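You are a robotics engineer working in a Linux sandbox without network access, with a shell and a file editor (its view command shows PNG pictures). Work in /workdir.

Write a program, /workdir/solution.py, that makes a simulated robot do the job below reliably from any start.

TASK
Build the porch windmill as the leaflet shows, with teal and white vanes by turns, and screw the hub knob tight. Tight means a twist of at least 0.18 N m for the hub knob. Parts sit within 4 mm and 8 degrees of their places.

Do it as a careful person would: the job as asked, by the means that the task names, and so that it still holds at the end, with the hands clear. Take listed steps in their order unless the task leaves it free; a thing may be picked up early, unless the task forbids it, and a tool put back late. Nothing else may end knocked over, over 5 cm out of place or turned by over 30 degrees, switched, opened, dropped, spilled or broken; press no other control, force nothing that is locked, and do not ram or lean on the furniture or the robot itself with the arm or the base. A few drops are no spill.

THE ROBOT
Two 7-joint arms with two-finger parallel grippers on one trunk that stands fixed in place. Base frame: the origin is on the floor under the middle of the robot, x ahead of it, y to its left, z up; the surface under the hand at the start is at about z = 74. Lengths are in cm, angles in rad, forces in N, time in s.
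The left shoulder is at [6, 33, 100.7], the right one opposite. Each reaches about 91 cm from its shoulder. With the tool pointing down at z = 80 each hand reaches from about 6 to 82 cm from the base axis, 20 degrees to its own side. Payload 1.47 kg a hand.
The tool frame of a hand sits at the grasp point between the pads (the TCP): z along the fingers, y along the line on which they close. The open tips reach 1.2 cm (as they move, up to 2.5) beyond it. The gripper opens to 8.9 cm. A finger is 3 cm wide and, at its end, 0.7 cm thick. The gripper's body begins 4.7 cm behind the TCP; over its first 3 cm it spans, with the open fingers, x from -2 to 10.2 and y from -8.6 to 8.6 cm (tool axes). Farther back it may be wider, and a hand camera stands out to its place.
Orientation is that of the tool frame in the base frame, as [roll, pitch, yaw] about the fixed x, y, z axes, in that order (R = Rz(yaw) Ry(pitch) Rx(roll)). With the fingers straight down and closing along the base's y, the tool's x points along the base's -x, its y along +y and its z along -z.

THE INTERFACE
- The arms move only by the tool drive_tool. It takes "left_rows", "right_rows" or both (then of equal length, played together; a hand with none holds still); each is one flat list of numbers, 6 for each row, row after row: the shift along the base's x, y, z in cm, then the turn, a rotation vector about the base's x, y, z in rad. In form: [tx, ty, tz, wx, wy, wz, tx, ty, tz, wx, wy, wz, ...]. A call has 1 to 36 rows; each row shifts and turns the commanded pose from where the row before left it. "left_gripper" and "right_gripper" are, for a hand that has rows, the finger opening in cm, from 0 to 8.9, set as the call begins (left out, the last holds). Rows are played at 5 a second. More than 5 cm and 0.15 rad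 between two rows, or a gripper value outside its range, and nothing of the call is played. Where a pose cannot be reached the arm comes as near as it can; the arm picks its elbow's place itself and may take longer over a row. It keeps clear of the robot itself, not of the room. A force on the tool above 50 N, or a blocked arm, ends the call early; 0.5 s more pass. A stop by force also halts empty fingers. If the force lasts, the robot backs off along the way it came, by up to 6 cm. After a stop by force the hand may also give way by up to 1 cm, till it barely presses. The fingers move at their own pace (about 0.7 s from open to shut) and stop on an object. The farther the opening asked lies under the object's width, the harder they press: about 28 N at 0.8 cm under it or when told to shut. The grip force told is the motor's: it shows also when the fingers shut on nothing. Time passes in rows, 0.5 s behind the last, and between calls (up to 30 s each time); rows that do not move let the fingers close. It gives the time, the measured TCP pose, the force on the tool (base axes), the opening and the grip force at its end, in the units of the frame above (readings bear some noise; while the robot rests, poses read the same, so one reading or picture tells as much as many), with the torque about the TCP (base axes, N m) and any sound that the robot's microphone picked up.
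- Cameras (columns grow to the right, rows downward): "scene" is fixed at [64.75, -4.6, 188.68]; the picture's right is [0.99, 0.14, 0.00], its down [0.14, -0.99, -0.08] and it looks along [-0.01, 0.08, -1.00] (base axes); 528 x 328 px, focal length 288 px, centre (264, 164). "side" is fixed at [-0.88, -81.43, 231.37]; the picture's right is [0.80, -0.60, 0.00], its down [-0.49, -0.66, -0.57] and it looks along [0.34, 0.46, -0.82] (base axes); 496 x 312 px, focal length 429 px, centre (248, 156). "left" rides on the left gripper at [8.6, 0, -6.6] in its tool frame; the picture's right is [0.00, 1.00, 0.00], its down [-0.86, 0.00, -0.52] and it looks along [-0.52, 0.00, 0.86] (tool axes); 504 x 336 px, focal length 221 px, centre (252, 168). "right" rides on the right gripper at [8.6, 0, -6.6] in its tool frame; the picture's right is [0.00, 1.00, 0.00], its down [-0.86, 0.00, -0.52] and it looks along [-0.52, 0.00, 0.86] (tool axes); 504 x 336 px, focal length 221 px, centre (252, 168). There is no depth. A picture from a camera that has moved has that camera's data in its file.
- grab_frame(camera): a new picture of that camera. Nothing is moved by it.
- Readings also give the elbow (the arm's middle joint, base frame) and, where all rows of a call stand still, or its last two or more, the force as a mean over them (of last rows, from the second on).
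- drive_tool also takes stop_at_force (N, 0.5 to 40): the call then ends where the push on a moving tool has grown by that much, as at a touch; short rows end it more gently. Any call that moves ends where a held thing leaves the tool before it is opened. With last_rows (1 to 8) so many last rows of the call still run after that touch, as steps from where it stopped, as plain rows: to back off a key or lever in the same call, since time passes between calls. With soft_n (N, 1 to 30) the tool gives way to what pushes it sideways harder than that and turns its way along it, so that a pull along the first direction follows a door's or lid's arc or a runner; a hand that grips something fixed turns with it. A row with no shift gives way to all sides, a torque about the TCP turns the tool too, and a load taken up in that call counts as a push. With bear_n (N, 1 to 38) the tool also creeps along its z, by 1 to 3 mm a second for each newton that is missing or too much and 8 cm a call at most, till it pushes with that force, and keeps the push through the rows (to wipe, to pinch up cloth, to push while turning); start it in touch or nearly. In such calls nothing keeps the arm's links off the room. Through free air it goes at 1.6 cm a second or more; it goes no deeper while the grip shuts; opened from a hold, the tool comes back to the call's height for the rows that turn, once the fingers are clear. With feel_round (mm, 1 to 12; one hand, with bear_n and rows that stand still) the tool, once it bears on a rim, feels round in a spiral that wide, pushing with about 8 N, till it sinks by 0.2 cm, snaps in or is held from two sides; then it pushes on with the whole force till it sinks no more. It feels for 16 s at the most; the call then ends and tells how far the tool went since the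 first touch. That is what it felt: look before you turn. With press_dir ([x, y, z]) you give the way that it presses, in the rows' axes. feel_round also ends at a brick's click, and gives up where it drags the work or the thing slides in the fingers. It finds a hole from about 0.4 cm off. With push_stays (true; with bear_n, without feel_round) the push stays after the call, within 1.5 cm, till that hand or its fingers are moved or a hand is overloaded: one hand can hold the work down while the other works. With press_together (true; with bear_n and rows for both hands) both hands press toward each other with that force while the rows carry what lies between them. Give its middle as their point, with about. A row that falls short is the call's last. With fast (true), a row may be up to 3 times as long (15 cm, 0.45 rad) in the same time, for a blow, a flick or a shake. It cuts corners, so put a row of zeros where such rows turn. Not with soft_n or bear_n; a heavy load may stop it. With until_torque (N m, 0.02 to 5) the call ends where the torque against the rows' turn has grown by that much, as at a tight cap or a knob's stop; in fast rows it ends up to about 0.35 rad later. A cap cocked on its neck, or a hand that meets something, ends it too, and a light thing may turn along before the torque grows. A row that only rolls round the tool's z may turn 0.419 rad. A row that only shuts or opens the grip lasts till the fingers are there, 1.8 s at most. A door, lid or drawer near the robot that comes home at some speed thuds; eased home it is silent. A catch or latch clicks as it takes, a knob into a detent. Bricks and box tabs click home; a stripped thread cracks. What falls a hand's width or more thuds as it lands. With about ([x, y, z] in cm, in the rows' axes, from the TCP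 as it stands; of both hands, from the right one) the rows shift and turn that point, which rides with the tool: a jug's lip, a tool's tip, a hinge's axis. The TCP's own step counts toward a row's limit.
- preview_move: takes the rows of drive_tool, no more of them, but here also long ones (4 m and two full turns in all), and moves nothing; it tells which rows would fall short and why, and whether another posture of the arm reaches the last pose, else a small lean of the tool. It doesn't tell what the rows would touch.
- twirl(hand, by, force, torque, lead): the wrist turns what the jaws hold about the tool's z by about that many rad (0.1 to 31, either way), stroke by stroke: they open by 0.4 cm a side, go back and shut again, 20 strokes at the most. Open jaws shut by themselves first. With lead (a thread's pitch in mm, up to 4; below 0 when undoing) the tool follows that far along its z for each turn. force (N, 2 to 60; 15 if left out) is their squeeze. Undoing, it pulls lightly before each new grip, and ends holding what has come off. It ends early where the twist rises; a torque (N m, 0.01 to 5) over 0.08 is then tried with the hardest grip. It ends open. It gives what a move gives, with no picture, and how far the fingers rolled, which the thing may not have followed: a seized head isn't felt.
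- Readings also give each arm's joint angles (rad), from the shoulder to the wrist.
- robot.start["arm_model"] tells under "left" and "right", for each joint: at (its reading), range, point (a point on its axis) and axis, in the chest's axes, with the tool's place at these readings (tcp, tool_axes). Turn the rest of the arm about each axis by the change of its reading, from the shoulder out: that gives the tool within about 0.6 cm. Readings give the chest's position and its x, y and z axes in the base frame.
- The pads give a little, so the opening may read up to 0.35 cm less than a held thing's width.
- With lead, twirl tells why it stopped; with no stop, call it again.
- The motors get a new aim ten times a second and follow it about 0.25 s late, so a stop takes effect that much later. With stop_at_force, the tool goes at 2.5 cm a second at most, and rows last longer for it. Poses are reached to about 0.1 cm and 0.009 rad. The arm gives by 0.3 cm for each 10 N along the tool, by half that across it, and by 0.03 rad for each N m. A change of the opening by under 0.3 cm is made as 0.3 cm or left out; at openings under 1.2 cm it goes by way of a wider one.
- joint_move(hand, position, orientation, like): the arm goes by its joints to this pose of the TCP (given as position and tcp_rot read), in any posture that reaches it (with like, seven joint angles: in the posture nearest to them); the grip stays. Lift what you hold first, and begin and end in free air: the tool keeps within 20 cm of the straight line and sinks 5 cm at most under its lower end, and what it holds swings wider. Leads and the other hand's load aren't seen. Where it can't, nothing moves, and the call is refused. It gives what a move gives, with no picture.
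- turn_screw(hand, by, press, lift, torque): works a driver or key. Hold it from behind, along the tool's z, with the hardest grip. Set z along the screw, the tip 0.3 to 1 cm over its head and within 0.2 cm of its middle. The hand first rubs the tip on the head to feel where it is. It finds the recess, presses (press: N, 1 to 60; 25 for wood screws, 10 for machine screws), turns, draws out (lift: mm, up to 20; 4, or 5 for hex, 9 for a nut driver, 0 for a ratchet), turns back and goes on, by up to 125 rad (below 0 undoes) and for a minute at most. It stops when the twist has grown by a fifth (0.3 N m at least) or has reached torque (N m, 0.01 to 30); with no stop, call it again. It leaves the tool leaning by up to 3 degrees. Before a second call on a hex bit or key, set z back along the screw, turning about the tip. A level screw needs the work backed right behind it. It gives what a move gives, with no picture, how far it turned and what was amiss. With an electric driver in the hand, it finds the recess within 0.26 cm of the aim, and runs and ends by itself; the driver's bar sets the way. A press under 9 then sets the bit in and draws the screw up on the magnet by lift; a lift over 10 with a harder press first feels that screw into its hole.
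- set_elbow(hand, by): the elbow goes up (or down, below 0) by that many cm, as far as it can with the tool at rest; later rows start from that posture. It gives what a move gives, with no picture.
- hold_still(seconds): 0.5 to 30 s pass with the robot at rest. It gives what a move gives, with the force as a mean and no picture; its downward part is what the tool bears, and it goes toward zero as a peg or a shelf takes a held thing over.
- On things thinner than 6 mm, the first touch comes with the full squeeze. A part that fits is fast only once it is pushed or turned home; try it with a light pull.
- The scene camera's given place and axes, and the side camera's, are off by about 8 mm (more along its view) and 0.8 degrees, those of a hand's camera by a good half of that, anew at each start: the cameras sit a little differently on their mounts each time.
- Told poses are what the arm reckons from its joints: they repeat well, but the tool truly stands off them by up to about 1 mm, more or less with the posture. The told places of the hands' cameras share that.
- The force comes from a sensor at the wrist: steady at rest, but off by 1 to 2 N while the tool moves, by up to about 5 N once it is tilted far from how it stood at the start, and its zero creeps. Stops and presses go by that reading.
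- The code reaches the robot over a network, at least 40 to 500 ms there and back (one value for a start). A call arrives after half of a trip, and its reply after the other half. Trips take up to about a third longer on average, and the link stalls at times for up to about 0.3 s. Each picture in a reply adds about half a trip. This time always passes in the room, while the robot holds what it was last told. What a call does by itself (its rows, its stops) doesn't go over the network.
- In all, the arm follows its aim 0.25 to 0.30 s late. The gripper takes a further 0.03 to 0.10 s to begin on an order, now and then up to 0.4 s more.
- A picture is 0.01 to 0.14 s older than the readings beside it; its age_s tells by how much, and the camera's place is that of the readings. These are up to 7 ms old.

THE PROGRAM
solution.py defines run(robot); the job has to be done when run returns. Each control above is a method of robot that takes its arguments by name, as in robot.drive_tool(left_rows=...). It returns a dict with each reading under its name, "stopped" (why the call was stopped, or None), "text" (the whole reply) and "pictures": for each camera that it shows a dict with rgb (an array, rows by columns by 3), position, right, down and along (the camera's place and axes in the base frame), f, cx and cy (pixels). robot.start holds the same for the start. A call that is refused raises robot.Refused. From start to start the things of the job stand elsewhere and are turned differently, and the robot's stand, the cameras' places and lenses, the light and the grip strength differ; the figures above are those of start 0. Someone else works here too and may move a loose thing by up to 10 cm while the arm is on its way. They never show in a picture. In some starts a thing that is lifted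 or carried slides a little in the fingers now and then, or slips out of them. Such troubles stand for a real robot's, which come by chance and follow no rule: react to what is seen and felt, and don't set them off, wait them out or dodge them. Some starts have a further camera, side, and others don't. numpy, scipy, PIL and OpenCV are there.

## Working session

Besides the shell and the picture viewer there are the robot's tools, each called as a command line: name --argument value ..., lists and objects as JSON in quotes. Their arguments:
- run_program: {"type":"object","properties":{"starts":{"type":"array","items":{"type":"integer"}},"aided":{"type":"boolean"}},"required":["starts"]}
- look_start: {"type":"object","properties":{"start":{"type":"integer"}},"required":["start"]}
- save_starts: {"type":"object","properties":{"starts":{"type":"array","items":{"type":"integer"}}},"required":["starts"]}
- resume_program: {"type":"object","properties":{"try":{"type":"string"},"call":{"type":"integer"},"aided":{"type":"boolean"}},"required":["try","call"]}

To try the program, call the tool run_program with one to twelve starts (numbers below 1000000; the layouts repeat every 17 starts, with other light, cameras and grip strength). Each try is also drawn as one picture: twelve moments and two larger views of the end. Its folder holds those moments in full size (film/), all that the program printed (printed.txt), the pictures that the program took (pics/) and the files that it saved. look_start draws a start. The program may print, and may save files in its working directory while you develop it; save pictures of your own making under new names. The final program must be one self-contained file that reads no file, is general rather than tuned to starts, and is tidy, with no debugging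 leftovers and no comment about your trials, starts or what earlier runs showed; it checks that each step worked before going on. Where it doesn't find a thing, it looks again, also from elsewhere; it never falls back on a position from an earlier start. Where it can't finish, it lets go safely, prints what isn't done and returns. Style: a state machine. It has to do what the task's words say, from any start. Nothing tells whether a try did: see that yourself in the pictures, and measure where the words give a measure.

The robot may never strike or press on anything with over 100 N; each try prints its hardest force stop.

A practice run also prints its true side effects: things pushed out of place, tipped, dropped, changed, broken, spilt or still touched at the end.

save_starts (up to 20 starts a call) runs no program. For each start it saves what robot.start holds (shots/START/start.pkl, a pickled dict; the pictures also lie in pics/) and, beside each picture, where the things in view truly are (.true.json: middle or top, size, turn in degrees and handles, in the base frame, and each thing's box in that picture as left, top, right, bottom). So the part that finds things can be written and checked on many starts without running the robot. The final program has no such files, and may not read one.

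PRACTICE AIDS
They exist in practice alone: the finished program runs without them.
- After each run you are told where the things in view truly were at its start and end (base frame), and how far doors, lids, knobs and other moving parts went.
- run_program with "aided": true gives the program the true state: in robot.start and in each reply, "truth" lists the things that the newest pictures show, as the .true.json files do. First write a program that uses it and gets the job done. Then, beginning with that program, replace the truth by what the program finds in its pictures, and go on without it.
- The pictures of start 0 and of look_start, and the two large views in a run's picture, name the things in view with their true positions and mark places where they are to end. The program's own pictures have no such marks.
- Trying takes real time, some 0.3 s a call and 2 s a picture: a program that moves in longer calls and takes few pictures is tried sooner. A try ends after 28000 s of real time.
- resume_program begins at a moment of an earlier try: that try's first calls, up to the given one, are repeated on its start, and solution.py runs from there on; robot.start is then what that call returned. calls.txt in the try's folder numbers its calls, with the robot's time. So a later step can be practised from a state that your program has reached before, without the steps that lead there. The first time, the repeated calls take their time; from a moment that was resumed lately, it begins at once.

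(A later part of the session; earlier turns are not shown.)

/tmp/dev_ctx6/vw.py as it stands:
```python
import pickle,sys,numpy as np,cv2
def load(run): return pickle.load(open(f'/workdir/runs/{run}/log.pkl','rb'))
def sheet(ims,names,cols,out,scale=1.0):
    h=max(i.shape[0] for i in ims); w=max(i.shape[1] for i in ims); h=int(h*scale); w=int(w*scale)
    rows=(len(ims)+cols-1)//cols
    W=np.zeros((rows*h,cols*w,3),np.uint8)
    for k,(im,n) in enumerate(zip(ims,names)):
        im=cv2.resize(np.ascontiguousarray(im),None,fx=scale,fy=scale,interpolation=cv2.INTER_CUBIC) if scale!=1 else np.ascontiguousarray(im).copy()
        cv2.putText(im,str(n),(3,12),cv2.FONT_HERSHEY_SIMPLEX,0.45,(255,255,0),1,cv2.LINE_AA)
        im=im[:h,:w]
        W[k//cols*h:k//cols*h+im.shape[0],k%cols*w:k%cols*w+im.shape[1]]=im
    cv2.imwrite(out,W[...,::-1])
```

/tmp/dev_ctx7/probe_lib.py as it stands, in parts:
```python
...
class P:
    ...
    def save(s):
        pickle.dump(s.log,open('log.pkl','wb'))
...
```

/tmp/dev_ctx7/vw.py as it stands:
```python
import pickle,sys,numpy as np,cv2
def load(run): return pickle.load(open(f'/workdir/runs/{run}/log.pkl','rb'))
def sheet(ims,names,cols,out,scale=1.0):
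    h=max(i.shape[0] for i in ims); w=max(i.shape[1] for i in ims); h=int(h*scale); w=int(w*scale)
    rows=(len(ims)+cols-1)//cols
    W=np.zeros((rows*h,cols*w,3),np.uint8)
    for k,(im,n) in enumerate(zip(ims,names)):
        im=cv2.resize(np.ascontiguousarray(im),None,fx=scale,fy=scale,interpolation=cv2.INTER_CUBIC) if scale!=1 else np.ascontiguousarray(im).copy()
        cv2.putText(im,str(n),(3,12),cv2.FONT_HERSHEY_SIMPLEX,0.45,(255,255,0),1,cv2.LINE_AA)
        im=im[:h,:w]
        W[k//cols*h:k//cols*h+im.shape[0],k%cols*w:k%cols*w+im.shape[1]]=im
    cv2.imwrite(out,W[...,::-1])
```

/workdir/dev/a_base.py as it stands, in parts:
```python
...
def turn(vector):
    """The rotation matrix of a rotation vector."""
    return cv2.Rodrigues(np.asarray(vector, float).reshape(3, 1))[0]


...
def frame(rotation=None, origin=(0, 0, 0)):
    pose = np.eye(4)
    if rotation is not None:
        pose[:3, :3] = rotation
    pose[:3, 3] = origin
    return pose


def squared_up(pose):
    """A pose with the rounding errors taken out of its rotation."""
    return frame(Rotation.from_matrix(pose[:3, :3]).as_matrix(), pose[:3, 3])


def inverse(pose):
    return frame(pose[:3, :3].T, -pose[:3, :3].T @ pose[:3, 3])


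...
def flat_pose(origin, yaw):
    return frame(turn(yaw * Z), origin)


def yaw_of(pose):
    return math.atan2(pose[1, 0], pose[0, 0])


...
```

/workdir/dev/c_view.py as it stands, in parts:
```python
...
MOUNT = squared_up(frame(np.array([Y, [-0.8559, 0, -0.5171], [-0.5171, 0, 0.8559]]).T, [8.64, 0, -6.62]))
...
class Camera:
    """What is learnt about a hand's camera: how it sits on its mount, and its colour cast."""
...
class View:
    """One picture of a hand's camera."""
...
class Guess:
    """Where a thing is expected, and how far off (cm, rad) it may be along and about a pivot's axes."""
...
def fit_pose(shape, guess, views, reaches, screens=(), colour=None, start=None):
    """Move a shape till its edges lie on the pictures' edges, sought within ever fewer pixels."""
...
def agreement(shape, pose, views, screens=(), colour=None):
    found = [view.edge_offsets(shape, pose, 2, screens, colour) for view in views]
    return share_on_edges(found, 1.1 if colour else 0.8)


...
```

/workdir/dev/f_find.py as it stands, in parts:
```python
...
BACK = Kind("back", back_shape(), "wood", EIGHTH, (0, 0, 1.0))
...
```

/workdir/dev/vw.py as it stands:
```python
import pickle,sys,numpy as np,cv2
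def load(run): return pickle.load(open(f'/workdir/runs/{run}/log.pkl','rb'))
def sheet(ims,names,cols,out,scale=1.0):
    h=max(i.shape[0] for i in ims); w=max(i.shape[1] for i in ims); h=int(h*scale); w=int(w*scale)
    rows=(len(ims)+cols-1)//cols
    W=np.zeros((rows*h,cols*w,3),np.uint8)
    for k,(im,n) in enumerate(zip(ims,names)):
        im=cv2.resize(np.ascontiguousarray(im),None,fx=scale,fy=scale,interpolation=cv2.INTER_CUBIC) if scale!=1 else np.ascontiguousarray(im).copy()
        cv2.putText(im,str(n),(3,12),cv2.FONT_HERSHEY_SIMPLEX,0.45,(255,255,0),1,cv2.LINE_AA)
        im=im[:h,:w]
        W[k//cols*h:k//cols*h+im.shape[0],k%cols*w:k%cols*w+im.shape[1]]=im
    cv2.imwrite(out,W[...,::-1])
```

run_program --starts '[170,171,172,173,174,175,176,178,179,180,182,184]'

```text
start 170: the program ran to its end; ended at 960 s after 497 calls; force stops 0; side effects: none; picture: runs/032_start170/film.png
truly, at the start (base frame, cm): windmill back middle [63.5, 2.0, 78.7], turned -90.0 degrees; windmill vane middle [55.6, 22.1, 76.3], turned 0.0 degrees; windmill vane middle [73.3, 20.5, 76.3], turned -31.0 degrees; windmill vane middle [55.7, 31.8, 76.3], turned 0.0 degrees; windmill vane middle [71.7, 31.7, 76.3], turned 0.0 degrees; windmill vane middle [55.8, 41.5, 76.3], turned 0.0 degrees; windmill vane middle [76.0, 44.4, 76.3], turned 12.0 degrees; windmill vane middle [51.3, -19.4, 76.3], turned -90.0 degrees; windmill vane middle [49.2, -39.8, 76.3], turned -65.0 degrees; spoked hoop middle [69.5, -23.0, 76.1], turned -90.0 degrees; hub disc middle [80.0, -37.6, 75.4], turned 176.0 degrees; barn star middle [67.3, -38.9, 75.3], turned 88.0 degrees; hub knob middle [58.1, -39.4, 76.0], turned 28.0 degrees; project board middle [63.5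, 2.0, 74.4], turned -90.0 degrees
truly, at the end (base frame, cm): windmill back middle [63.5, 2.0, 78.7], turned -91.0 degrees; windmill vane middle [63.4, -6.0, 77.1], turned -91.0 degrees; windmill vane middle [69.2, 7.7, 77.1], turned 45.0 degrees; windmill vane middle [69.2, -3.7, 77.1], turned -45.0 degrees; windmill vane middle [63.6, 10.1, 77.1], turned 89.0 degrees; windmill vane middle [71.6, 2.0, 77.1], turned -1.0 degrees; windmill vane middle [55.4, 2.0, 77.1], turned -180.0 degrees; windmill vane middle [57.8, -3.6, 77.1], turned -135.0 degrees; windmill vane middle [57.8, 7.7, 77.1], turned 135.0 degrees; spoked hoop middle [63.5, 2.0, 78.7], turned -91.0 degrees; hub disc middle [63.5, 2.0, 80.4], turned -162.0 degrees; barn star middle [63.3, 1.9, 81.3], turned 128.0 degrees; hub knob middle [63.5, 2.0, 82.9], turned 158.0 degrees; yellow t-shirt middle [56.7, -57.9, 77.4], its own corners (two of the hem, then the upper outer ends) [[66.4, -54.7, 74.3], [57.1, -54.4, 74.1], [49.8, -50.7, 74.4], [60.1, -67.5, 74.1]], the middle of its top edge [47.2, -62.0, 75.1], 23% lying open
the windmill is built; the knob took 0.29 N m

start 171: the program ran to its end; ended at 798 s after 477 calls; force stops 0; side effects: none; picture: runs/032_start171/film.png
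truly, at the start (base frame, cm): windmill back middle [63.0, -8.0, 78.7], turned -90.0 degrees; windmill vane middle [55.0, 12.0, 76.3], turned 0.0 degrees; windmill vane middle [71.0, 12.0, 76.3], turned 0.0 degrees; windmill vane middle [55.0, 21.7, 76.3], turned 0.0 degrees; windmill vane middle [71.0, 21.7, 76.3], turned 0.0 degrees; windmill vane middle [55.0, 31.4, 76.3], turned 0.0 degrees; windmill vane middle [71.7, 33.6, 76.3], turned -52.0 degrees; windmill vane middle [51.0, -29.5, 76.3], turned -90.0 degrees; windmill vane middle [49.0, -48.6, 76.3], turned 156.0 degrees; spoked hoop middle [69.2, -33.0, 76.1], turned -90.0 degrees; hub disc middle [77.3, -47.9, 75.4], turned 37.0 degrees; barn star middle [64.0, -52.2, 75.3], turned -2.0 degrees; hub knob middle [59.0, -46.5, 76.0], turned -90.0 degrees; project board middle [63.0, -8.0, 74.4], turned -90.0 degrees
truly, at the end (base frame, cm): windmill back middle [62.9, -8.1, 78.7], turned -90.0 degrees; windmill vane middle [54.8, -8.2, 77.1], turned -179.0 degrees; windmill vane middle [57.1, -13.9, 77.1], turned -135.0 degrees; windmill vane middle [68.4, -2.2, 77.1], turned 48.0 degrees; windmill vane middle [71.0, -8.2, 77.1], turned -1.0 degrees; windmill vane middle [62.6, 0.0, 77.1], turned 93.0 degrees; windmill vane middle [62.8, -16.1, 77.1], turned -91.0 degrees; windmill vane middle [68.5, -14.0, 77.1], turned -47.0 degrees; windmill vane middle [57.1, -2.4, 77.1], turned 136.0 degrees; spoked hoop middle [62.8, -8.1, 78.7], turned -89.0 degrees; hub disc middle [62.9, -8.1, 80.4], turned 82.0 degrees; barn star middle [63.0, -7.8, 81.3], turned -17.0 degrees; hub knob middle [62.9, -8.1, 82.9], turned 39.0 degrees; yellow t-shirt middle [56.7, -67.9, 77.4], its own corners (two of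 the hem, then the upper outer ends) [[66.4, -64.7, 74.3], [57.2, -64.4, 74.1], [49.8, -60.7, 74.4], [60.1, -77.4, 74.1]], the middle of its top edge [47.2, -72.0, 75.1], 23% lying open
the windmill is built; the knob took 0.29 N m

start 172: the program ran to its end; ended at 772 s after 468 calls; force stops 0; side effects: none; picture: runs/032_start172/film.png
truly, at the start (base frame, cm): windmill back middle [61.0, 1.9, 78.7], turned -88.0 degrees; windmill vane middle [52.3, 21.6, 76.3], turned 2.0 degrees; windmill vane middle [69.6, 21.2, 76.3], turned -22.0 degrees; windmill vane middle [52.0, 31.3, 76.3], turned 2.0 degrees; windmill vane middle [68.0, 31.9, 76.3], turned 2.0 degrees; windmill vane middle [51.6, 41.0, 76.3], turned 2.0 degrees; windmill vane middle [70.6, 45.4, 76.3], turned -131.0 degrees; windmill vane middle [49.8, -20.0, 76.3], turned -88.0 degrees; windmill vane middle [48.3, -34.5, 76.3], turned -25.0 degrees; spoked hoop middle [68.1, -22.9, 76.1], turned -88.0 degrees; hub disc middle [80.1, -37.7, 75.4], turned -43.0 degrees; barn star middle [66.2, -37.7, 75.3], turned -88.0 degrees; hub knob middle [58.3, -36.7, 76.0], turned -88.0 degrees; project board middle [61.0, 1.9, 74.4], turned -88.0 degrees
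truly, at the end (base frame, cm): windmill back middle [61.0, 2.0, 78.7], turned -87.0 degrees; windmill vane middle [61.4, -6.1, 77.1], turned -87.0 degrees; windmill vane middle [54.9, 7.3, 77.1], turned 139.0 degrees; windmill vane middle [67.0, -3.4, 77.1], turned -42.0 degrees; windmill vane middle [60.5, 10.0, 77.1], turned 93.0 degrees; windmill vane middle [69.0, 2.5, 77.1], turned 4.0 degrees; windmill vane middle [52.9, 1.4, 77.1], turned -176.0 degrees; windmill vane middle [55.6, -4.1, 77.1], turned -131.0 degrees; windmill vane middle [66.3, 8.0, 77.1], turned 48.0 degrees; spoked hoop middle [60.9, 2.0, 78.7], turned -87.0 degrees; hub disc middle [60.9, 2.0, 80.4], turned -16.0 degrees; barn star middle [61.0, 2.3, 81.3], turned -13.0 degrees; hub knob middle [61.0, 2.0, 82.9], turned 48.0 degrees; yellow t-shirt middle [56.7, -57.9, 77.4], its own corners (two of the hem, then the upper outer ends) [[66.4, -54.7, 74.3], [57.1, -54.4, 74.1], [49.8, -50.7, 74.4], [60.1, -67.4, 74.1]], the middle of its top edge [47.2, -62.0, 75.1], 23% lying open
the windmill is built; the knob took 0.28 N m

start 173: the program ran to its end; ended at 733 s after 475 calls; force stops 0; side effects: none; picture: runs/032_start173/film.png
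truly, at the start (base frame, cm): windmill back middle [62.4, -1.4, 78.7], turned -88.0 degrees; windmill vane middle [53.8, 18.4, 76.3], turned 2.0 degrees; windmill vane middle [69.8, 18.8, 76.3], turned 2.0 degrees; windmill vane middle [53.5, 28.0, 76.3], turned 2.0 degrees; windmill vane middle [69.5, 28.5, 76.3], turned 2.0 degrees; windmill vane middle [53.2, 37.7, 76.3], turned 2.0 degrees; windmill vane middle [70.6, 41.2, 76.3], turned -85.0 degrees; windmill vane middle [47.9, -27.3, 76.3], turned 157.0 degrees; windmill vane middle [44.9, -41.3, 76.1], turned 42.0 degrees; spoked hoop middle [69.4, -26.2, 76.1], turned -88.0 degrees; hub disc middle [76.4, -40.5, 75.4], turned -88.0 degrees; barn star middle [67.1, -43.6, 75.3], turned -110.0 degrees; hub knob middle [67.7, -52.3, 75.1], turned -106.0 degrees; project board middle [62.4, -1.4, 74.4], turned -88.0 degrees
truly, at the end (base frame, cm): windmill back middle [62.3, -1.3, 78.7], turned -89.0 degrees; windmill vane middle [62.4, -9.4, 77.1], turned -89.0 degrees; windmill vane middle [56.5, -7.0, 77.1], turned -137.0 degrees; windmill vane middle [68.3, -6.8, 77.1], turned -41.0 degrees; windmill vane middle [62.0, 6.8, 77.1], turned 93.0 degrees; windmill vane middle [70.4, -0.9, 77.1], turned 5.0 degrees; windmill vane middle [54.2, -1.2, 77.1], turned 178.0 degrees; windmill vane middle [56.5, 4.4, 77.1], turned 134.0 degrees; windmill vane middle [67.8, 4.7, 77.1], turned 49.0 degrees; spoked hoop middle [62.3, -1.3, 78.7], turned -88.0 degrees; hub disc middle [62.3, -1.3, 80.4], turned -66.0 degrees; barn star middle [62.5, -1.3, 81.3], turned -88.0 degrees; hub knob middle [62.3, -1.3, 82.9], turned 34.0 degrees; yellow t-shirt middle [56.7, -62.9, 77.4], its own corners (two of the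 hem, then the upper outer ends) [[66.4, -59.7, 74.3], [57.1, -59.4, 74.1], [49.8, -55.7, 74.4], [60.1, -72.4, 74.1]], the middle of its top edge [47.2, -67.0, 75.1], 23% lying open
the windmill is built; the knob took 0.30 N m

start 174: the program ran to its end; ended at 1127 s after 603 calls; force stops 0; side effects: none; picture: runs/032_start174/film.png
truly, at the start (base frame, cm): windmill back middle [68.0, -8.0, 78.7], turned -90.0 degrees; windmill vane middle [60.0, 12.0, 76.3], turned 0.0 degrees; windmill vane middle [76.0, 12.0, 76.3], turned 0.0 degrees; windmill vane middle [60.0, 21.7, 76.3], turned 0.0 degrees; windmill vane middle [82.6, 21.8, 76.3], turned -164.0 degrees; windmill vane middle [60.0, 31.4, 76.3], turned 0.0 degrees; windmill vane middle [76.0, 31.4, 76.3], turned 0.0 degrees; windmill vane middle [56.0, -29.5, 76.3], turned -90.0 degrees; windmill vane middle [56.0, -44.5, 76.3], turned -90.0 degrees; spoked hoop middle [74.2, -33.0, 76.1], turned -90.0 degrees; hub disc middle [81.2, -50.5, 75.4], turned 56.0 degrees; barn star middle [71.1, -52.3, 75.3], turned -89.0 degrees; hub knob middle [64.0, -51.6, 76.0], turned -64.0 degrees; project board middle [68.0, -8.0, 74.4], turned -90.0 degrees; yellow t-shirt middle [61.7, -67.9, 77.4], its own corners (two of the hem, then the upper outer ends) [[71.4, -64.7, 74.3], [62.2, -64.4, 74.1], [54.8, -60.7, 74.4], [65.1, -77.4, 74.1]], the middle of its top edge [52.2, -72.0, 75.1], 23% lying open
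truly, at the end (base frame, cm): windmill back middle [68.1, -7.9, 78.7], turned -92.0 degrees; windmill vane middle [68.3, 0.2, 77.1], turned 88.0 degrees; windmill vane middle [74.0, -2.3, 77.1], turned 43.0 degrees; windmill vane middle [62.4, -2.1, 77.1], turned 134.0 degrees; windmill vane middle [76.2, -8.1, 77.1], turned -1.0 degrees; windmill vane middle [59.9, -7.7, 77.1], turned 179.0 degrees; windmill vane middle [67.9, -16.0, 77.1], turned -91.0 degrees; windmill vane middle [62.2, -13.5, 77.1], turned -136.0 degrees; windmill vane middle [73.6, -13.8, 77.1], turned -47.0 degrees; spoked hoop middle [68.0, -7.9, 78.7], turned -92.0 degrees; hub disc middle [68.0, -7.9, 80.4], turned 99.0 degrees; barn star middle [68.1, -7.6, 81.3], turned -20.0 degrees; hub knob middle [68.1, -7.9, 82.9], turned 80.0 degrees; yellow t-shirt middle [61.7, -67.9, 77.4], its own corners (two of the hem, then the upper outer ends) [[71.4, -64.7, 74.3], [62.2, -64.4, 74.1], [54.8, -60.7, 74.4], [65.1, -77.4, 74.1]], the middle of its top edge [52.2, -72.0, 75.1], 23% lying open
the windmill is built; the knob took 0.30 N m

start 175: the program ran to its end; ended at 819 s after 536 calls; force stops 0; side effects: none; picture: runs/032_start175/film.png
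truly, at the start (base frame, cm): windmill back middle [66.8, 1.7, 78.7], turned -89.0 degrees; windmill vane middle [58.4, 21.5, 76.3], turned 1.0 degrees; windmill vane middle [74.4, 21.8, 76.3], turned 1.0 degrees; windmill vane middle [58.2, 31.2, 76.3], turned 1.0 degrees; windmill vane middle [74.2, 31.5, 76.3], turned 1.0 degrees; windmill vane middle [58.0, 40.9, 76.3], turned 1.0 degrees; windmill vane middle [80.8, 45.8, 76.3], turned -36.0 degrees; windmill vane middle [55.2, -20.1, 76.3], turned -89.0 degrees; windmill vane middle [48.2, -39.0, 75.9], turned 161.0 degrees; spoked hoop middle [73.5, -23.2, 76.1], turned -89.0 degrees; hub disc middle [82.4, -42.6, 75.3], turned -71.0 degrees; barn star middle [71.2, -39.7, 75.3], turned -178.0 degrees; hub knob middle [63.5, -40.1, 76.0], turned -51.0 degrees; project board middle [66.8, 1.7, 74.4], turned -89.0 degrees
truly, at the end (base frame, cm): windmill back middle [66.7, 1.7, 78.7], turned -90.0 degrees; windmill vane middle [58.5, 1.7, 77.1], turned 180.0 degrees; windmill vane middle [60.9, 7.5, 77.1], turned 135.0 degrees; windmill vane middle [72.3, 7.7, 77.1], turned 47.0 degrees; windmill vane middle [74.8, 2.1, 77.1], turned 4.0 degrees; windmill vane middle [66.6, 9.9, 77.1], turned 91.0 degrees; windmill vane middle [66.5, -6.4, 77.1], turned -93.0 degrees; windmill vane middle [60.9, -4.0, 77.1], turned -136.0 degrees; windmill vane middle [72.4, -4.0, 77.1], turned -46.0 degrees; spoked hoop middle [66.6, 1.8, 78.7], turned -90.0 degrees; hub disc middle [66.7, 1.8, 80.4], turned -28.0 degrees; barn star middle [66.8, 1.5, 81.3], turned -159.0 degrees; hub knob middle [66.7, 1.7, 82.9], turned 73.0 degrees; yellow t-shirt middle [61.7, -57.9, 77.4], its own corners (two of the hem, then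 the upper outer ends) [[71.4, -54.7, 74.3], [62.1, -54.4, 74.1], [54.8, -50.7, 74.4], [65.1, -67.4, 74.1]], the middle of its top edge [52.2, -62.0, 75.1], 23% lying open
setback: the right hand did not get to its goal: joint_move was refused: it found no way there; nothing moved
the windmill is built; the knob took 0.29 N m

start 176: the program ran to its end; ended at 838 s after 496 calls; force stops 0; side effects: none; picture: runs/032_start176/film.png
truly, at the start (base frame, cm): windmill back middle [63.0, 7.0, 78.7], turned -90.0 degrees; windmill vane middle [55.0, 27.0, 76.3], turned 0.0 degrees; windmill vane middle [71.0, 27.0, 76.3], turned 0.0 degrees; windmill vane middle [55.0, 36.7, 76.3], turned 0.0 degrees; windmill vane middle [71.0, 36.7, 76.3], turned 0.0 degrees; windmill vane middle [55.0, 46.4, 76.3], turned 0.0 degrees; windmill vane middle [71.0, 46.4, 76.3], turned 0.0 degrees; windmill vane middle [51.0, -14.5, 76.3], turned -90.0 degrees; windmill vane middle [50.6, -29.1, 76.3], turned 121.0 degrees; spoked hoop middle [69.2, -18.0, 76.1], turned -90.0 degrees; hub disc middle [79.5, -37.2, 75.3], turned 163.0 degrees; barn star middle [65.3, -35.0, 75.3], turned -2.0 degrees; hub knob middle [59.0, -31.5, 76.0], turned -90.0 degrees; project board middle [63.0, 7.0, 74.4], turned -90.0 degrees
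truly, at the end (base frame, cm): windmill back middle [63.0, 7.0, 78.7], turned -90.0 degrees; windmill vane middle [71.1, 7.0, 77.1], turned 0.0 degrees; windmill vane middle [68.7, 12.7, 77.1], turned 45.0 degrees; windmill vane middle [68.7, 1.3, 77.1], turned -45.0 degrees; windmill vane middle [62.9, 15.1, 77.1], turned 91.0 degrees; windmill vane middle [63.0, -1.1, 77.1], turned -90.0 degrees; windmill vane middle [54.9, 6.9, 77.1], turned -180.0 degrees; windmill vane middle [57.3, 1.3, 77.1], turned -135.0 degrees; windmill vane middle [57.2, 12.6, 77.1], turned 136.0 degrees; spoked hoop middle [63.0, 7.0, 78.7], turned -90.0 degrees; hub disc middle [62.9, 7.0, 80.4], turned 143.0 degrees; barn star middle [62.7, 7.1, 81.3], turned 54.0 degrees; hub knob middle [63.0, 7.0, 82.9], turned 50.0 degrees; yellow t-shirt middle [56.7, -52.9, 77.4], its own corners (two of the hem, then the upper outer ends) [[66.4, -49.7, 74.3], [57.1, -49.4, 74.1], [49.8, -45.7, 74.4], [60.1, -62.4, 74.1]], the middle of its top edge [47.2, -57.0, 75.1], 23% lying open
the windmill is built; the knob took 0.27 N m

start 178: the program ran to its end; ended at 806 s after 526 calls; force stops 0; side effects: none; picture: runs/032_start178/film.png
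truly, at the start (base frame, cm): windmill back middle [63.1, 11.1, 78.7], turned -91.0 degrees; windmill vane middle [55.3, 31.2, 76.3], turned -1.0 degrees; windmill vane middle [71.3, 31.0, 76.3], turned -1.0 degrees; windmill vane middle [55.5, 40.9, 76.3], turned -1.0 degrees; windmill vane middle [71.5, 40.7, 76.3], turned -1.0 degrees; windmill vane middle [55.6, 50.6, 76.3], turned -1.0 degrees; windmill vane middle [71.2, 55.5, 76.2], turned 63.0 degrees; windmill vane middle [50.9, -10.2, 76.3], turned -91.0 degrees; windmill vane middle [47.6, -33.0, 76.2], turned -63.0 degrees; spoked hoop middle [69.0, -13.9, 76.1], turned -91.0 degrees; hub disc middle [78.7, -32.3, 75.4], turned -156.0 degrees; barn star middle [64.5, -32.7, 75.3], turned -173.0 degrees; hub knob middle [58.0, -29.2, 76.0], turned -63.0 degrees; project board middle [63.1, 11.1, 74.4], turned -91.0 degrees
truly, at the end (base frame, cm): windmill back middle [63.1, 11.0, 78.7], turned -91.0 degrees; windmill vane middle [71.1, 10.9, 77.1], turned -1.0 degrees; windmill vane middle [68.8, 16.6, 77.1], turned 44.0 degrees; windmill vane middle [68.7, 5.2, 77.1], turned -45.0 degrees; windmill vane middle [63.2, 19.1, 77.1], turned 88.0 degrees; windmill vane middle [63.0, 2.9, 77.1], turned -90.0 degrees; windmill vane middle [55.0, 11.1, 77.1], turned 180.0 degrees; windmill vane middle [57.4, 16.7, 77.1], turned 135.0 degrees; windmill vane middle [57.3, 5.3, 77.1], turned -135.0 degrees; spoked hoop middle [63.0, 11.0, 78.7], turned -91.0 degrees; hub disc middle [63.0, 10.9, 80.4], turned -112.0 degrees; barn star middle [63.2, 10.7, 81.3], turned -161.0 degrees; hub knob middle [63.1, 11.0, 82.9], turned -107.0 degrees; yellow t-shirt middle [56.7, -47.9, 77.4], its own corners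 (two of the hem, then the upper outer ends) [[66.4, -44.7, 74.3], [57.1, -44.4, 74.1], [49.8, -40.7, 74.4], [60.1, -57.4, 74.1]], the middle of its top edge [47.2, -52.0, 75.1], 23% lying open
the windmill is built; the knob took 0.30 N m

start 179: the program ran to its end; ended at 838 s after 512 calls; force stops 0; side effects: none; picture: runs/032_start179/film.png
truly, at the start (base frame, cm): windmill back middle [62.2, 8.2, 78.7], turned -90.0 degrees; windmill vane middle [54.3, 28.2, 76.3], turned 0.0 degrees; windmill vane middle [70.3, 28.1, 76.3], turned 0.0 degrees; windmill vane middle [54.3, 37.9, 76.3], turned 0.0 degrees; windmill vane middle [70.3, 37.8, 76.3], turned 0.0 degrees; windmill vane middle [54.3, 47.6, 76.3], turned 0.0 degrees; windmill vane middle [78.9, 51.8, 76.3], turned -58.0 degrees; windmill vane middle [50.9, -15.8, 76.3], turned 13.0 degrees; windmill vane middle [48.4, -35.1, 76.3], turned -87.0 degrees; spoked hoop middle [68.4, -16.9, 76.1], turned -90.0 degrees; hub disc middle [76.1, -36.2, 75.3], turned 72.0 degrees; barn star middle [65.9, -31.7, 75.3], turned -90.0 degrees; hub knob middle [59.3, -34.3, 76.0], turned 85.0 degrees; project board middle [62.2, 8.2, 74.4], turned -90.0 degrees
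truly, at the end (base frame, cm): windmill back middle [62.2, 8.0, 78.7], turned -90.0 degrees; windmill vane middle [70.3, 8.1, 77.1], turned 1.0 degrees; windmill vane middle [56.5, 13.7, 77.1], turned 136.0 degrees; windmill vane middle [68.0, 13.7, 77.1], turned 45.0 degrees; windmill vane middle [62.2, 16.1, 77.1], turned 90.0 degrees; windmill vane middle [62.3, 0.0, 77.1], turned -90.0 degrees; windmill vane middle [54.2, 8.0, 77.1], turned -180.0 degrees; windmill vane middle [67.9, 2.3, 77.1], turned -45.0 degrees; windmill vane middle [56.5, 2.3, 77.1], turned -135.0 degrees; spoked hoop middle [62.2, 8.0, 78.7], turned -90.0 degrees; hub disc middle [62.2, 8.0, 80.4], turned 117.0 degrees; barn star middle [62.5, 8.0, 81.3], turned -89.0 degrees; hub knob middle [62.2, 8.0, 82.9], turned -141.0 degrees; yellow t-shirt middle [56.7, -52.9, 77.4], its own corners (two of the hem, then the upper outer ends) [[66.4, -49.7, 74.3], [57.1, -49.4, 74.1], [49.8, -45.7, 74.4], [60.1, -62.4, 74.1]], the middle of its top edge [47.2, -57.0, 75.1], 23% lying open
the windmill is built; the knob took 0.30 N m

start 180: the program ran to its end; ended at 932 s after 555 calls; force stops 0; side effects: none; picture: runs/032_start180/film.png
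truly, at the start (base frame, cm): windmill back middle [63.2, 12.0, 78.7], turned -90.0 degrees; windmill vane middle [55.3, 32.0, 76.3], turned 0.0 degrees; windmill vane middle [71.3, 31.9, 76.3], turned 0.0 degrees; windmill vane middle [55.4, 41.7, 76.3], turned 0.0 degrees; windmill vane middle [71.4, 41.6, 76.3], turned 0.0 degrees; windmill vane middle [55.4, 51.4, 76.3], turned 0.0 degrees; windmill vane middle [76.4, 56.8, 75.4], turned -177.0 degrees; windmill vane middle [51.1, -9.5, 76.3], turned -90.0 degrees; windmill vane middle [46.6, -29.0, 76.3], turned -64.0 degrees; spoked hoop middle [69.3, -13.1, 76.1], turned -90.0 degrees; hub disc middle [76.1, -33.0, 75.2], turned 45.0 degrees; barn star middle [66.7, -27.9, 75.3], turned -90.0 degrees; hub knob middle [60.3, -30.8, 76.0], turned -55.0 degrees; project board middle [63.2, 12.0, 74.4], turned -90.0 degrees
truly, at the end (base frame, cm): windmill back middle [62.3, 11.5, 78.7], turned -99.0 degrees; windmill vane middle [70.4, 10.3, 77.1], turned -7.0 degrees; windmill vane middle [68.8, 16.4, 77.1], turned 38.0 degrees; windmill vane middle [67.1, 4.8, 77.1], turned -54.0 degrees; windmill vane middle [63.5, 19.5, 77.1], turned 82.0 degrees; windmill vane middle [61.0, 3.4, 77.1], turned -99.0 degrees; windmill vane middle [54.2, 12.6, 77.1], turned 172.0 degrees; windmill vane middle [57.4, 18.1, 77.1], turned 126.0 degrees; windmill vane middle [55.8, 6.5, 77.1], turned -142.0 degrees; spoked hoop middle [62.2, 11.4, 78.7], turned -99.0 degrees; hub disc middle [62.3, 11.5, 80.4], turned 82.0 degrees; barn star middle [62.6, 11.5, 81.3], turned -98.0 degrees; hub knob middle [62.3, 11.5, 82.9], turned -33.0 degrees; yellow t-shirt middle [56.7, -47.9, 77.4], its own corners (two of the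 hem, then the upper outer ends) [[66.4, -44.7, 74.3], [57.1, -44.4, 74.1], [49.8, -40.7, 74.4], [60.1, -57.5, 74.1]], the middle of its top edge [47.2, -52.0, 75.1], 23% lying open
the windmill is built; the knob took 0.28 N m

start 182: the program ran to its end; ended at 968 s after 563 calls; force stops 0; side effects: none; picture: runs/032_start182/film.png
truly, at the start (base frame, cm): windmill back middle [62.8, 2.1, 78.7], turned -90.0 degrees; windmill vane middle [55.0, 22.2, 76.3], turned 0.0 degrees; windmill vane middle [71.0, 22.1, 76.3], turned 0.0 degrees; windmill vane middle [55.1, 31.9, 76.3], turned 0.0 degrees; windmill vane middle [71.1, 31.8, 76.3], turned 0.0 degrees; windmill vane middle [55.1, 41.6, 76.3], turned 0.0 degrees; windmill vane middle [72.9, 40.6, 76.3], turned 8.0 degrees; windmill vane middle [51.3, -21.6, 76.3], turned 5.0 degrees; windmill vane middle [43.4, -38.7, 76.0], turned -157.0 degrees; spoked hoop middle [68.8, -22.9, 76.1], turned -90.0 degrees; hub disc middle [76.6, -39.9, 75.4], turned 61.0 degrees; barn star middle [67.7, -41.8, 75.3], turned 83.0 degrees; hub knob middle [58.3, -39.8, 76.0], turned 138.0 degrees; project board middle [62.8, 2.1, 74.4], turned -90.0 degrees
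truly, at the end (base frame, cm): windmill back middle [62.8, 2.1, 78.7], turned -90.0 degrees; windmill vane middle [62.9, -6.0, 77.1], turned -89.0 degrees; windmill vane middle [57.1, -3.8, 77.1], turned -134.0 degrees; windmill vane middle [68.7, 7.6, 77.1], turned 42.0 degrees; windmill vane middle [63.0, 10.2, 77.1], turned 88.0 degrees; windmill vane middle [70.8, 2.0, 77.1], turned -1.0 degrees; windmill vane middle [54.6, 1.8, 77.1], turned -177.0 degrees; windmill vane middle [68.5, -3.7, 77.1], turned -45.0 degrees; windmill vane middle [56.9, 7.7, 77.1], turned 138.0 degrees; spoked hoop middle [62.7, 2.0, 78.7], turned -91.0 degrees; hub disc middle [62.7, 2.0, 80.4], turned 105.0 degrees; barn star middle [62.5, 1.8, 81.3], turned 128.0 degrees; hub knob middle [62.8, 2.1, 82.9], turned -30.0 degrees; yellow t-shirt middle [56.7, -57.9, 77.4], its own corners (two of the hem, then the upper outer ends) [[66.4, -54.7, 74.3], [57.1, -54.4, 74.1], [49.8, -50.7, 74.4], [60.1, -67.4, 74.1]], the middle of its top edge [47.2, -62.0, 75.1], 23% lying open
setback: the right hand did not get to its goal: joint_move was refused: it found no way there; nothing moved
the windmill is built; the knob took 0.27 N m

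start 184: the program ran to its end; ended at 803 s after 514 calls; force stops 0; side effects: none; picture: runs/032_start184/film.png
truly, at the start (base frame, cm): windmill back middle [66.6, 6.8, 78.7], turned -90.0 degrees; windmill vane middle [58.7, 26.8, 76.3], turned 0.0 degrees; windmill vane middle [74.7, 26.7, 76.3], turned 0.0 degrees; windmill vane middle [58.7, 36.5, 76.3], turned 0.0 degrees; windmill vane middle [77.7, 35.6, 76.3], turned -10.0 degrees; windmill vane middle [58.7, 46.2, 76.3], turned 0.0 degrees; windmill vane middle [78.5, 48.7, 76.3], turned -9.0 degrees; windmill vane middle [54.5, -14.7, 76.3], turned -90.0 degrees; windmill vane middle [49.6, -28.1, 76.3], turned -20.0 degrees; spoked hoop middle [72.7, -18.3, 76.1], turned -90.0 degrees; hub disc middle [79.8, -34.0, 75.4], turned 104.0 degrees; barn star middle [70.2, -33.0, 75.3], turned -90.0 degrees; hub knob middle [64.5, -36.1, 76.0], turned 23.0 degrees; project board middle [66.6, 6.8, 74.4], turned -90.0 degrees
truly, at the end (base frame, cm): windmill back middle [66.6, 6.8, 78.7], turned -93.0 degrees; windmill vane middle [74.7, 6.3, 77.1], turned -3.0 degrees; windmill vane middle [72.6, 12.2, 77.1], turned 42.0 degrees; windmill vane middle [72.0, 0.7, 77.1], turned -48.0 degrees; windmill vane middle [67.0, 14.9, 77.1], turned 87.0 degrees; windmill vane middle [66.1, -1.3, 77.1], turned -94.0 degrees; windmill vane middle [58.4, 7.3, 77.1], turned 176.0 degrees; windmill vane middle [61.1, 12.8, 77.1], turned 132.0 degrees; windmill vane middle [60.5, 1.4, 77.1], turned -139.0 degrees; spoked hoop middle [66.6, 6.8, 78.7], turned -94.0 degrees; hub disc middle [66.5, 6.8, 80.4], turned 145.0 degrees; barn star middle [66.9, 6.7, 81.3], turned -92.0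 degrees; hub knob middle [66.6, 6.8, 82.9], turned -23.0 degrees; yellow t-shirt middle [61.7, -52.9, 77.4], its own corners (two of the hem, then the upper outer ends) [[71.4, -49.7, 74.3], [62.1, -49.4, 74.1], [54.8, -45.7, 74.4], [65.1, -62.5, 74.1]], the middle of its top edge [52.2, -57.0, 75.1], 23% lying open
the windmill is built; the knob took 0.30 N m
```

View /workdir/runs/032_start180/film.png

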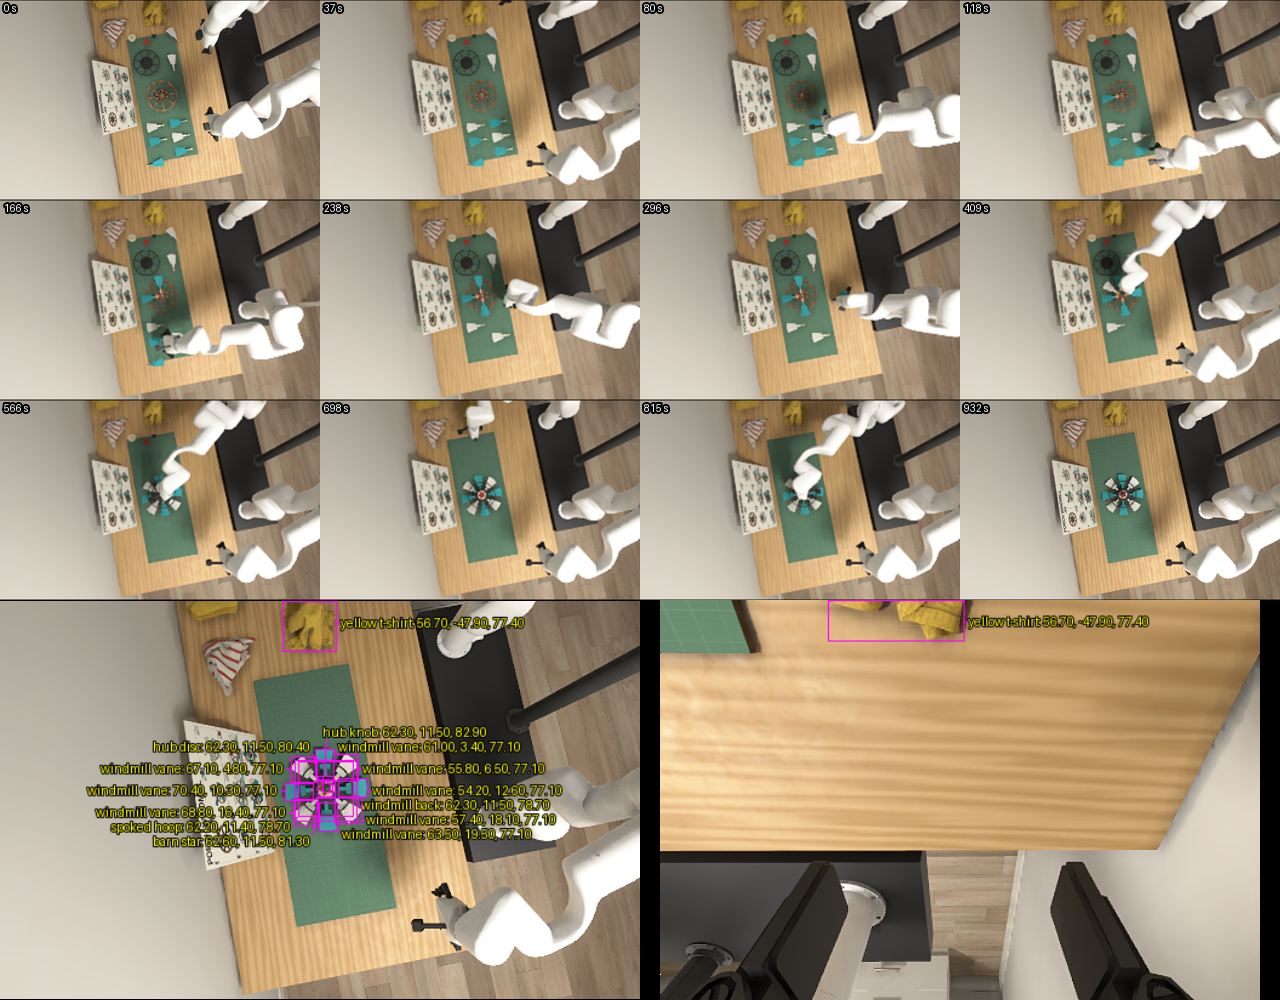

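```bash
cd /workdir
ls runs/032_start180 runs/032_start180/pics | tr '\n' ' ' | cut -c1-1500; echo; tail -5 runs/032_start180/calls.txt; cat runs/032_start180/pics/$(ls runs/032_start180/pics | grep json | tail -1) | head -c 700; cat dev/env.py
```

```text
runs/032_start180: calls.txt film film.png pics printed.txt solution.py  runs/032_start180/pics: 000_left.json 000_left.png 000_right.json 000_right.png 000_scene.json 000_scene.png 000_side.json 000_side.png 006_left.json 006_left.png 010_left.json 010_left.png 014_left.json 014_left.png 017_left.json 017_left.png 024_right.json 024_right.png 028_right.json 028_right.png 032_right.json 032_right.png 035_right.json 035_right.png 039_right.json 039_right.png 047_left.json 047_left.png 051_left.json 051_left.png 056_left.json 056_left.png 060_left.json 060_left.png 064_left.json 064_left.png 069_left.json 069_left.png 082_left.json 082_left.png 087_left.json 087_left.png 092_left.json 092_left.png 095_left.json 095_left.png 100_left.json 100_left.png 105_left.json 105_left.png 117_left.json 117_left.png 122_left.json 122_left.png 126_left.json 126_left.png 130_left.json 130_left.png 134_left.json 134_left.png 139_left.json 139_left.png 149_left.json 149_left.png 154_left.json 154_left.png 158_left.json 158_left.png 162_left.json 162_left.png 166_left.json 166_left.png 172_left.json 172_left.png 180_left.json 180_left.png 183_left.json 183_left.png 188_left.json 188_left.png 191_left.json 191_left.png 197_left.json 197_left.png 201_left.json 201_left.png 205_left.json 205_left.png 209_left.json 209_left.png 213_left.json 213_left.png 222_left.json 222_left.png 226_left.json 226_left.png 231_left.json 231_left.png 234_left.json 234_left.png 238_left.json 238_left.png 243_left.jso

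551 923.8 s joint_move
552 925.2 s drive_tool
553 925.4 s grab_frame
554 930.3 s joint_move
555 931.7 s drive_tool
{"position": [65.15, 12.01, 102.02], "right": [-0.0059, -1.0, 0.0037], "down": [-1.0, 0.0059, 0.0067], "along": [-0.0067, -0.0037, -1.0], "f": 221.1, "cx": 252.0, "cy": 168.0, "age_s": 0.024}import sys,pickle,glob,time,os
sys.path.insert(0,'/workdir/dev')
for _f in sorted(glob.glob('/workdir/dev/[a-k]_*.py')): exec(compile(open(_f).read(),_f,'exec'))
from vw import *
np.set_printoptions(precision=3,suppress=True,linewidth=200)
def views_of(L,cams=None):
    cams=cams or {'left':Camera(),'right':Camera()}; out=[]
    for e in L:
        if e['cam'] in cams:
            v=View(e['pic'],cams[e['cam']],e['read'][e['cam']+'_opening'],np.array(e['read'][e['cam']+'_position'])); v.name=e['name']; v.hand=e['cam']; out.append(v)
    return out,cams
def truth_of(L):
    T={}
    for e in L:
        for t in e['truth'] or []:
            if not any(k[0]==t['name'] and np.linalg.norm(np.array(k[1])-t['centre'])<1 for k in T): T[(t['name'],tuple(t['centre']))]=t
    return list(T.values())
def overlay(v,things,sc=3,crop=True,**k):
    im=cv2.resize(np.clip(255*(v.rgb/255)**.7,0,255).astype(np.uint8),None,fx=sc,fy=sc,interpolation=cv2.INTER_CUBIC); U=[]
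    for shape,pose in things:
        P,g,o,w=v.edge_offsets(shape,pose,2,**k); uv=v.project(P); U.append(uv)
        for a,b,ww in zip(uv,o,w): cv2.circle(im,tuple(int(x) for x in ((a+.5)*sc-.5)*16),14,(255,255,0) if ww>.2 and abs(b)<.8 else (255,0,255),-1,cv2.LINE_AA,4)
    U=np.concatenate(U)
    if not crop or not len(U): return im
    lo=np.maximum(U.min(0)-12,0).astype(int)*sc; hi=(U.max(0)+12).astype(int)*sc
    return im[lo[1]:hi[1],lo[0]:hi[0]]
KN={k.name:k for k in (BACK,*KINDS)}
def logged(L,i):
    e=L[i]; c=Camera(); j=min((j for j in range(len(L)) if L[j]['cam']==e['cam'] and 'correction' in L[j]),key=lambda j:abs(i-j))
    c.correction=L[j]['correction']; c.gains=L[j]['gains']
    return View(e['pic'],c,e['read'][e['cam']+'_opening'],np.array(e['read'][e['cam']+'_position']))
def crop(v,p,r,sc,things=(),gamma=.5,**k):
    im=cv2.resize(np.clip(255*(v.rgb/255)**gamma,0,255).astype(np.uint8),None,fx=sc,fy=sc,interpolation=cv2.INTER_CUBIC)
    for shape,pose in things:
        P,g,o,w=v.edge_offsets(shape,pose,2,**k)
        for a,b,ww in zip(v.project(P),o,w): cv2.circle(im,tuple(int(x) for x in ((a+.5)*sc-.5)*16),16,(255,255,0) if ww>.2 and abs(b)<.8 else (255,0,255),-1,cv2.LINE_AA,4)
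    u=v.project(p); im=cv2.copyMakeBorder(im,r*sc,r*sc,r*sc,r*sc,cv2.BORDER_CONSTANT); u=(np.clip(u,0,v.size-1)*sc).astype(int)
    return im[u[1]:u[1]+2*r*sc,u[0]:u[0]+2*r*sc]
```

```bash
cd /workdir && sed -i 's/^KN={k.name:k for k in (BACK,\*KINDS)}/KINDS=(*VANES,HOOP,DISC,STAR,KNOB); KN={k.name:k for k in (BACK,*KINDS)}/' dev/env.py && cat > dev/t_back.py <<'E'
import sys,json; exec(open('/workdir/dev/env.py').read())
from PIL import Image
run=sys.argv[1]; x,y=map(float,sys.argv[2:4])
times={int(l.split()[0]):l.split()[1] for l in open(f'/workdir/runs/{run}/calls.txt') if l[0].isdigit()}
back=flat_pose([x,y,74.95],0.0)
for f in sorted(glob.glob(f'/workdir/runs/{run}/pics/*t.json')):
    n=int(os.path.basename(f).split('_')[0]); p=json.load(open(f)); p['rgb']=np.array(Image.open(f[:-4]+'png'))
    if n==0: continue
    told=squared_up(frame(np.array([p['right'],p['down'],p['along']]).T,p['position']))
    v=View(p,Camera(),5.0,(told@inverse(MOUNT))[:3,3])
    if np.linalg.norm(v.tool[:2,3]-[x,y])>9: continue
    best=None
    for dy in (0,-0.15):
        b=fit_pose(BACK.shape,Guess(back@frame(turn(dy*Z)),(1.5,1.5,0.3,0.02,0.02,0.2)),[v],(14,10,7,5,3,2,2)); a=agreement(BACK.shape,b,[v])
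        if best is None or a>best[0]: best=a,b
    print(n,times.get(n),os.path.basename(f)[4:-5],'tool',v.tool[:3,3].round(1),'back',best[1][:2,3].round(1),'yaw %.1f'%np.degrees(yaw_of(best[1])),'%.2f'%best[0])
E
python3 dev/t_back.py 032_start180 63.2 12.0
```

```text
17 32.2 left tool [62.   8.  97.9] back [63.3 12.4] yaw -0.1 0.99
39 75.5 right tool [62.9  8.  89.9] back [62.7 12. ] yaw -0.5 0.99
47 86.7 left tool [62.9 15.9 89.9] back [63.5 11.9] yaw -0.1 0.99
69 119.4 left tool [68.3 12.  86.9] back [63.3 12.3] yaw -0.4 0.43
82 141.2 left tool [68.4 12.  88. ] back [63.3 12.3] yaw -0.4 0.86
105 177.6 left tool [63.1  6.8 86.9] back [63.5 11.8] yaw -0.3 0.37
117 197.0 left tool [63.1  6.7 88. ] back [63.5 11.8] yaw -0.4 0.76
139 238.2 left tool [63.3 17.2 86.8] back [62.8 12.1] yaw -0.4 0.33
149 254.7 left tool [63.1 17.2 88. ] back [62.8 12.1] yaw -0.4 0.75
180 307.5 left tool [59.1 12.  92.9] back [63.3 12.4] yaw -0.1 0.74
213 361.5 left tool [58.  11.9 86.9] back [63.  11.6] yaw -0.4 0.28
222 376.1 left tool [58.  11.9 88. ] back [63.  11.5] yaw -0.4 0.61
243 410.8 left tool [66.9  8.3 86.9] back [63.5 12.1] yaw -0.6 0.35
253 427.7 left tool [66.9  8.3 87.9] back [63.6 12.1] yaw -0.2 0.62
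276 464.0 right tool [59.5  8.3 86.9] back [63.5 11.8] yaw -0.3 0.26
287 487.0 right tool [59.6  8.5 88.1] back [63.4 11.7] yaw -0.0 0.52
309 524.0 left tool [66.7 15.9 86.9] back [63.  12.3] yaw -0.8 0.23
319 546.8 left tool [66.8 15.7 88. ] back [63.  12.3] yaw -0.2 0.42
344 587.0 left tool [59.4 15.5 86.9] back [62.8 11.8] yaw -1.0 0.18
353 603.0 left tool [59.5 15.6 88. ] back [62.8 11.8] yaw 0.3 0.37
357 607.9 left tool [59.2 11.9 93. ] back [63.3 12.3] yaw 0.8 0.40
379 643.9 right tool [62.7 11.8 87.4] back [62.9 12.5] yaw -1.5 0.21
389 658.8 right tool [62.7 11.9 88.1] back [63.  12.4] yaw -0.2 0.19
409 690.5 right tool [62.8 11.9 85.8] back [62.9 12.5] yaw -10.1 0.16
420 708.2 right tool [62.7 11.8 88. ] back [62.9 12.5] yaw 0.9 0.19
439 736.2 right tool [63.  11.7 86. ] back [63.  12.4] yaw -11.1 0.20
451 759.1 right tool [63.  11.7 88.1] back [63.  12.4] yaw -0.5 0.23
471 791.8 right tool [63.  11.9 86.5] back [62.9 12. ] yaw 2.6 0.17
608 None right tool [61.1 12.  91.9] back [62.6 11.9] yaw -1.7 0.18
```

```bash
cd /workdir && ls runs/032_start180/pics | grep png | tail -8 | tr '\n' ' '; sed -n '418,556p' runs/032_start180/calls.txt | awk '{printf "%s:%s:%s ", $1,$2,substr($4,1,1)}'; python3 - <<'E'
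from PIL import Image
import glob,numpy as np
fs=sorted(glob.glob('/workdir/runs/032_start180/pics/*t.png'))
ims=[Image.open(f) for f in (fs[-3],fs[-2],fs[-1])]
W=Image.new('RGB',(504*3,336))
for i,m in enumerate(ims): W.paste(m,(504*i,0))
W.save('/workdir/tmp/a.png'); print(fs[-3:])
E
```

```text
439_right.png 451_right.png 455_right.png 459_right.png 462_right.png 467_right.png 471_right.png 608_right.png 418:702.3:d 419:706.8:d 420:708.2:d 421:708.4:g 422:710.1:d 423:711.3:d 424:712.5:d 425:714.6:d 426:715.6:d 427:716.8:d 428:719.2:d 429:720.2:d 430:721.9:d 431:723.1:d 432:724.5:d 433:726.3:d 434:728.7:d 435:730.4:d 436:732.1:d 437:733.5:d 438:735.0:d 439:736.2:d 440:740.1:d 441:741.2:d 442:742.6:d 443:743.6:d 444:746.4:d 445:747.3:d 446:750.4:d 447:751.4:d 448:752.8:d 449:754.0:d 450:758.1:d 451:759.1:d 452:760.5:d 453:761.5:d 454:764.1:d 455:765.1:d 456:766.1:d 457:767.1:d 458:768.5:d 459:769.6:d 460:773.7:d 461:774.9:d 462:776.3:d 463:777.5:d 464:780.4:d 465:781.4:d 466:782.4:d 467:783.4:d 468:784.7:d 469:785.9:d 470:790.7:d 471:791.8:d 472:793.3:d 473:794.3:d 474:797.1:d 475:798.1:d 476:799.1:d 477:800.0:d 478:801.4:d 479:802.6:d 480:807.2:d 481:808.5:d 482:810.7:d 483:811.8:d 484:814.6:d 485:815.6:d 486:816.6:d 487:817.6:d 488:819.0:d 489:820.1:d 490:824.7:d 491:826.5:d 492:828.7:d 493:829.7:d 494:832.4:d 495:833.3:d 496:834.5:d 497:835.5:d 498:836.9:d 499:838.0:d 500:843.2:d 501:845.0:d 502:847.2:d 503:848.2:d 504:850.9:d 505:851.9:d 506:852.9:d 507:854.0:d 508:855.4:d 509:856.6:d 510:861.0:d 511:862.9:d 512:865.1:d 513:866.0:d 514:868.8:d 515:869.8:d 516:871.0:d 517:871.9:d 518:873.3:d 519:874.5:d 520:879.7:d 521:881.5:d 522:883.7:d 523:884.8:d 524:887.4:d 525:888.6:d 526:889.6:d 527:890.7:d 528:892.1:d 529:893.3:d 530:897.4:d 531:899.5:d 532:900.5:d 533:901.9:d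 534:903.1:d 535:904.3:d 536:905.7:d 537:906.9:d 538:907.9:d 539:908.8:d 540:909.8:d 541:911.0:d 542:912.0:d 543:912.9:d 544:913.9:d 545:914.9:d 546:915.9:d 547:916.8:d 548:918.5:d 549:920.0:d 550:921.6:d 551:923.8:j 552:925.2:d 553:925.4:g 554:930.3:j 555:931.7:d ['/workdir/runs/032_start180/pics/467_right.png', '/workdir/runs/032_start180/pics/471_right.png', '/workdir/runs/032_start180/pics/608_right.png']
```

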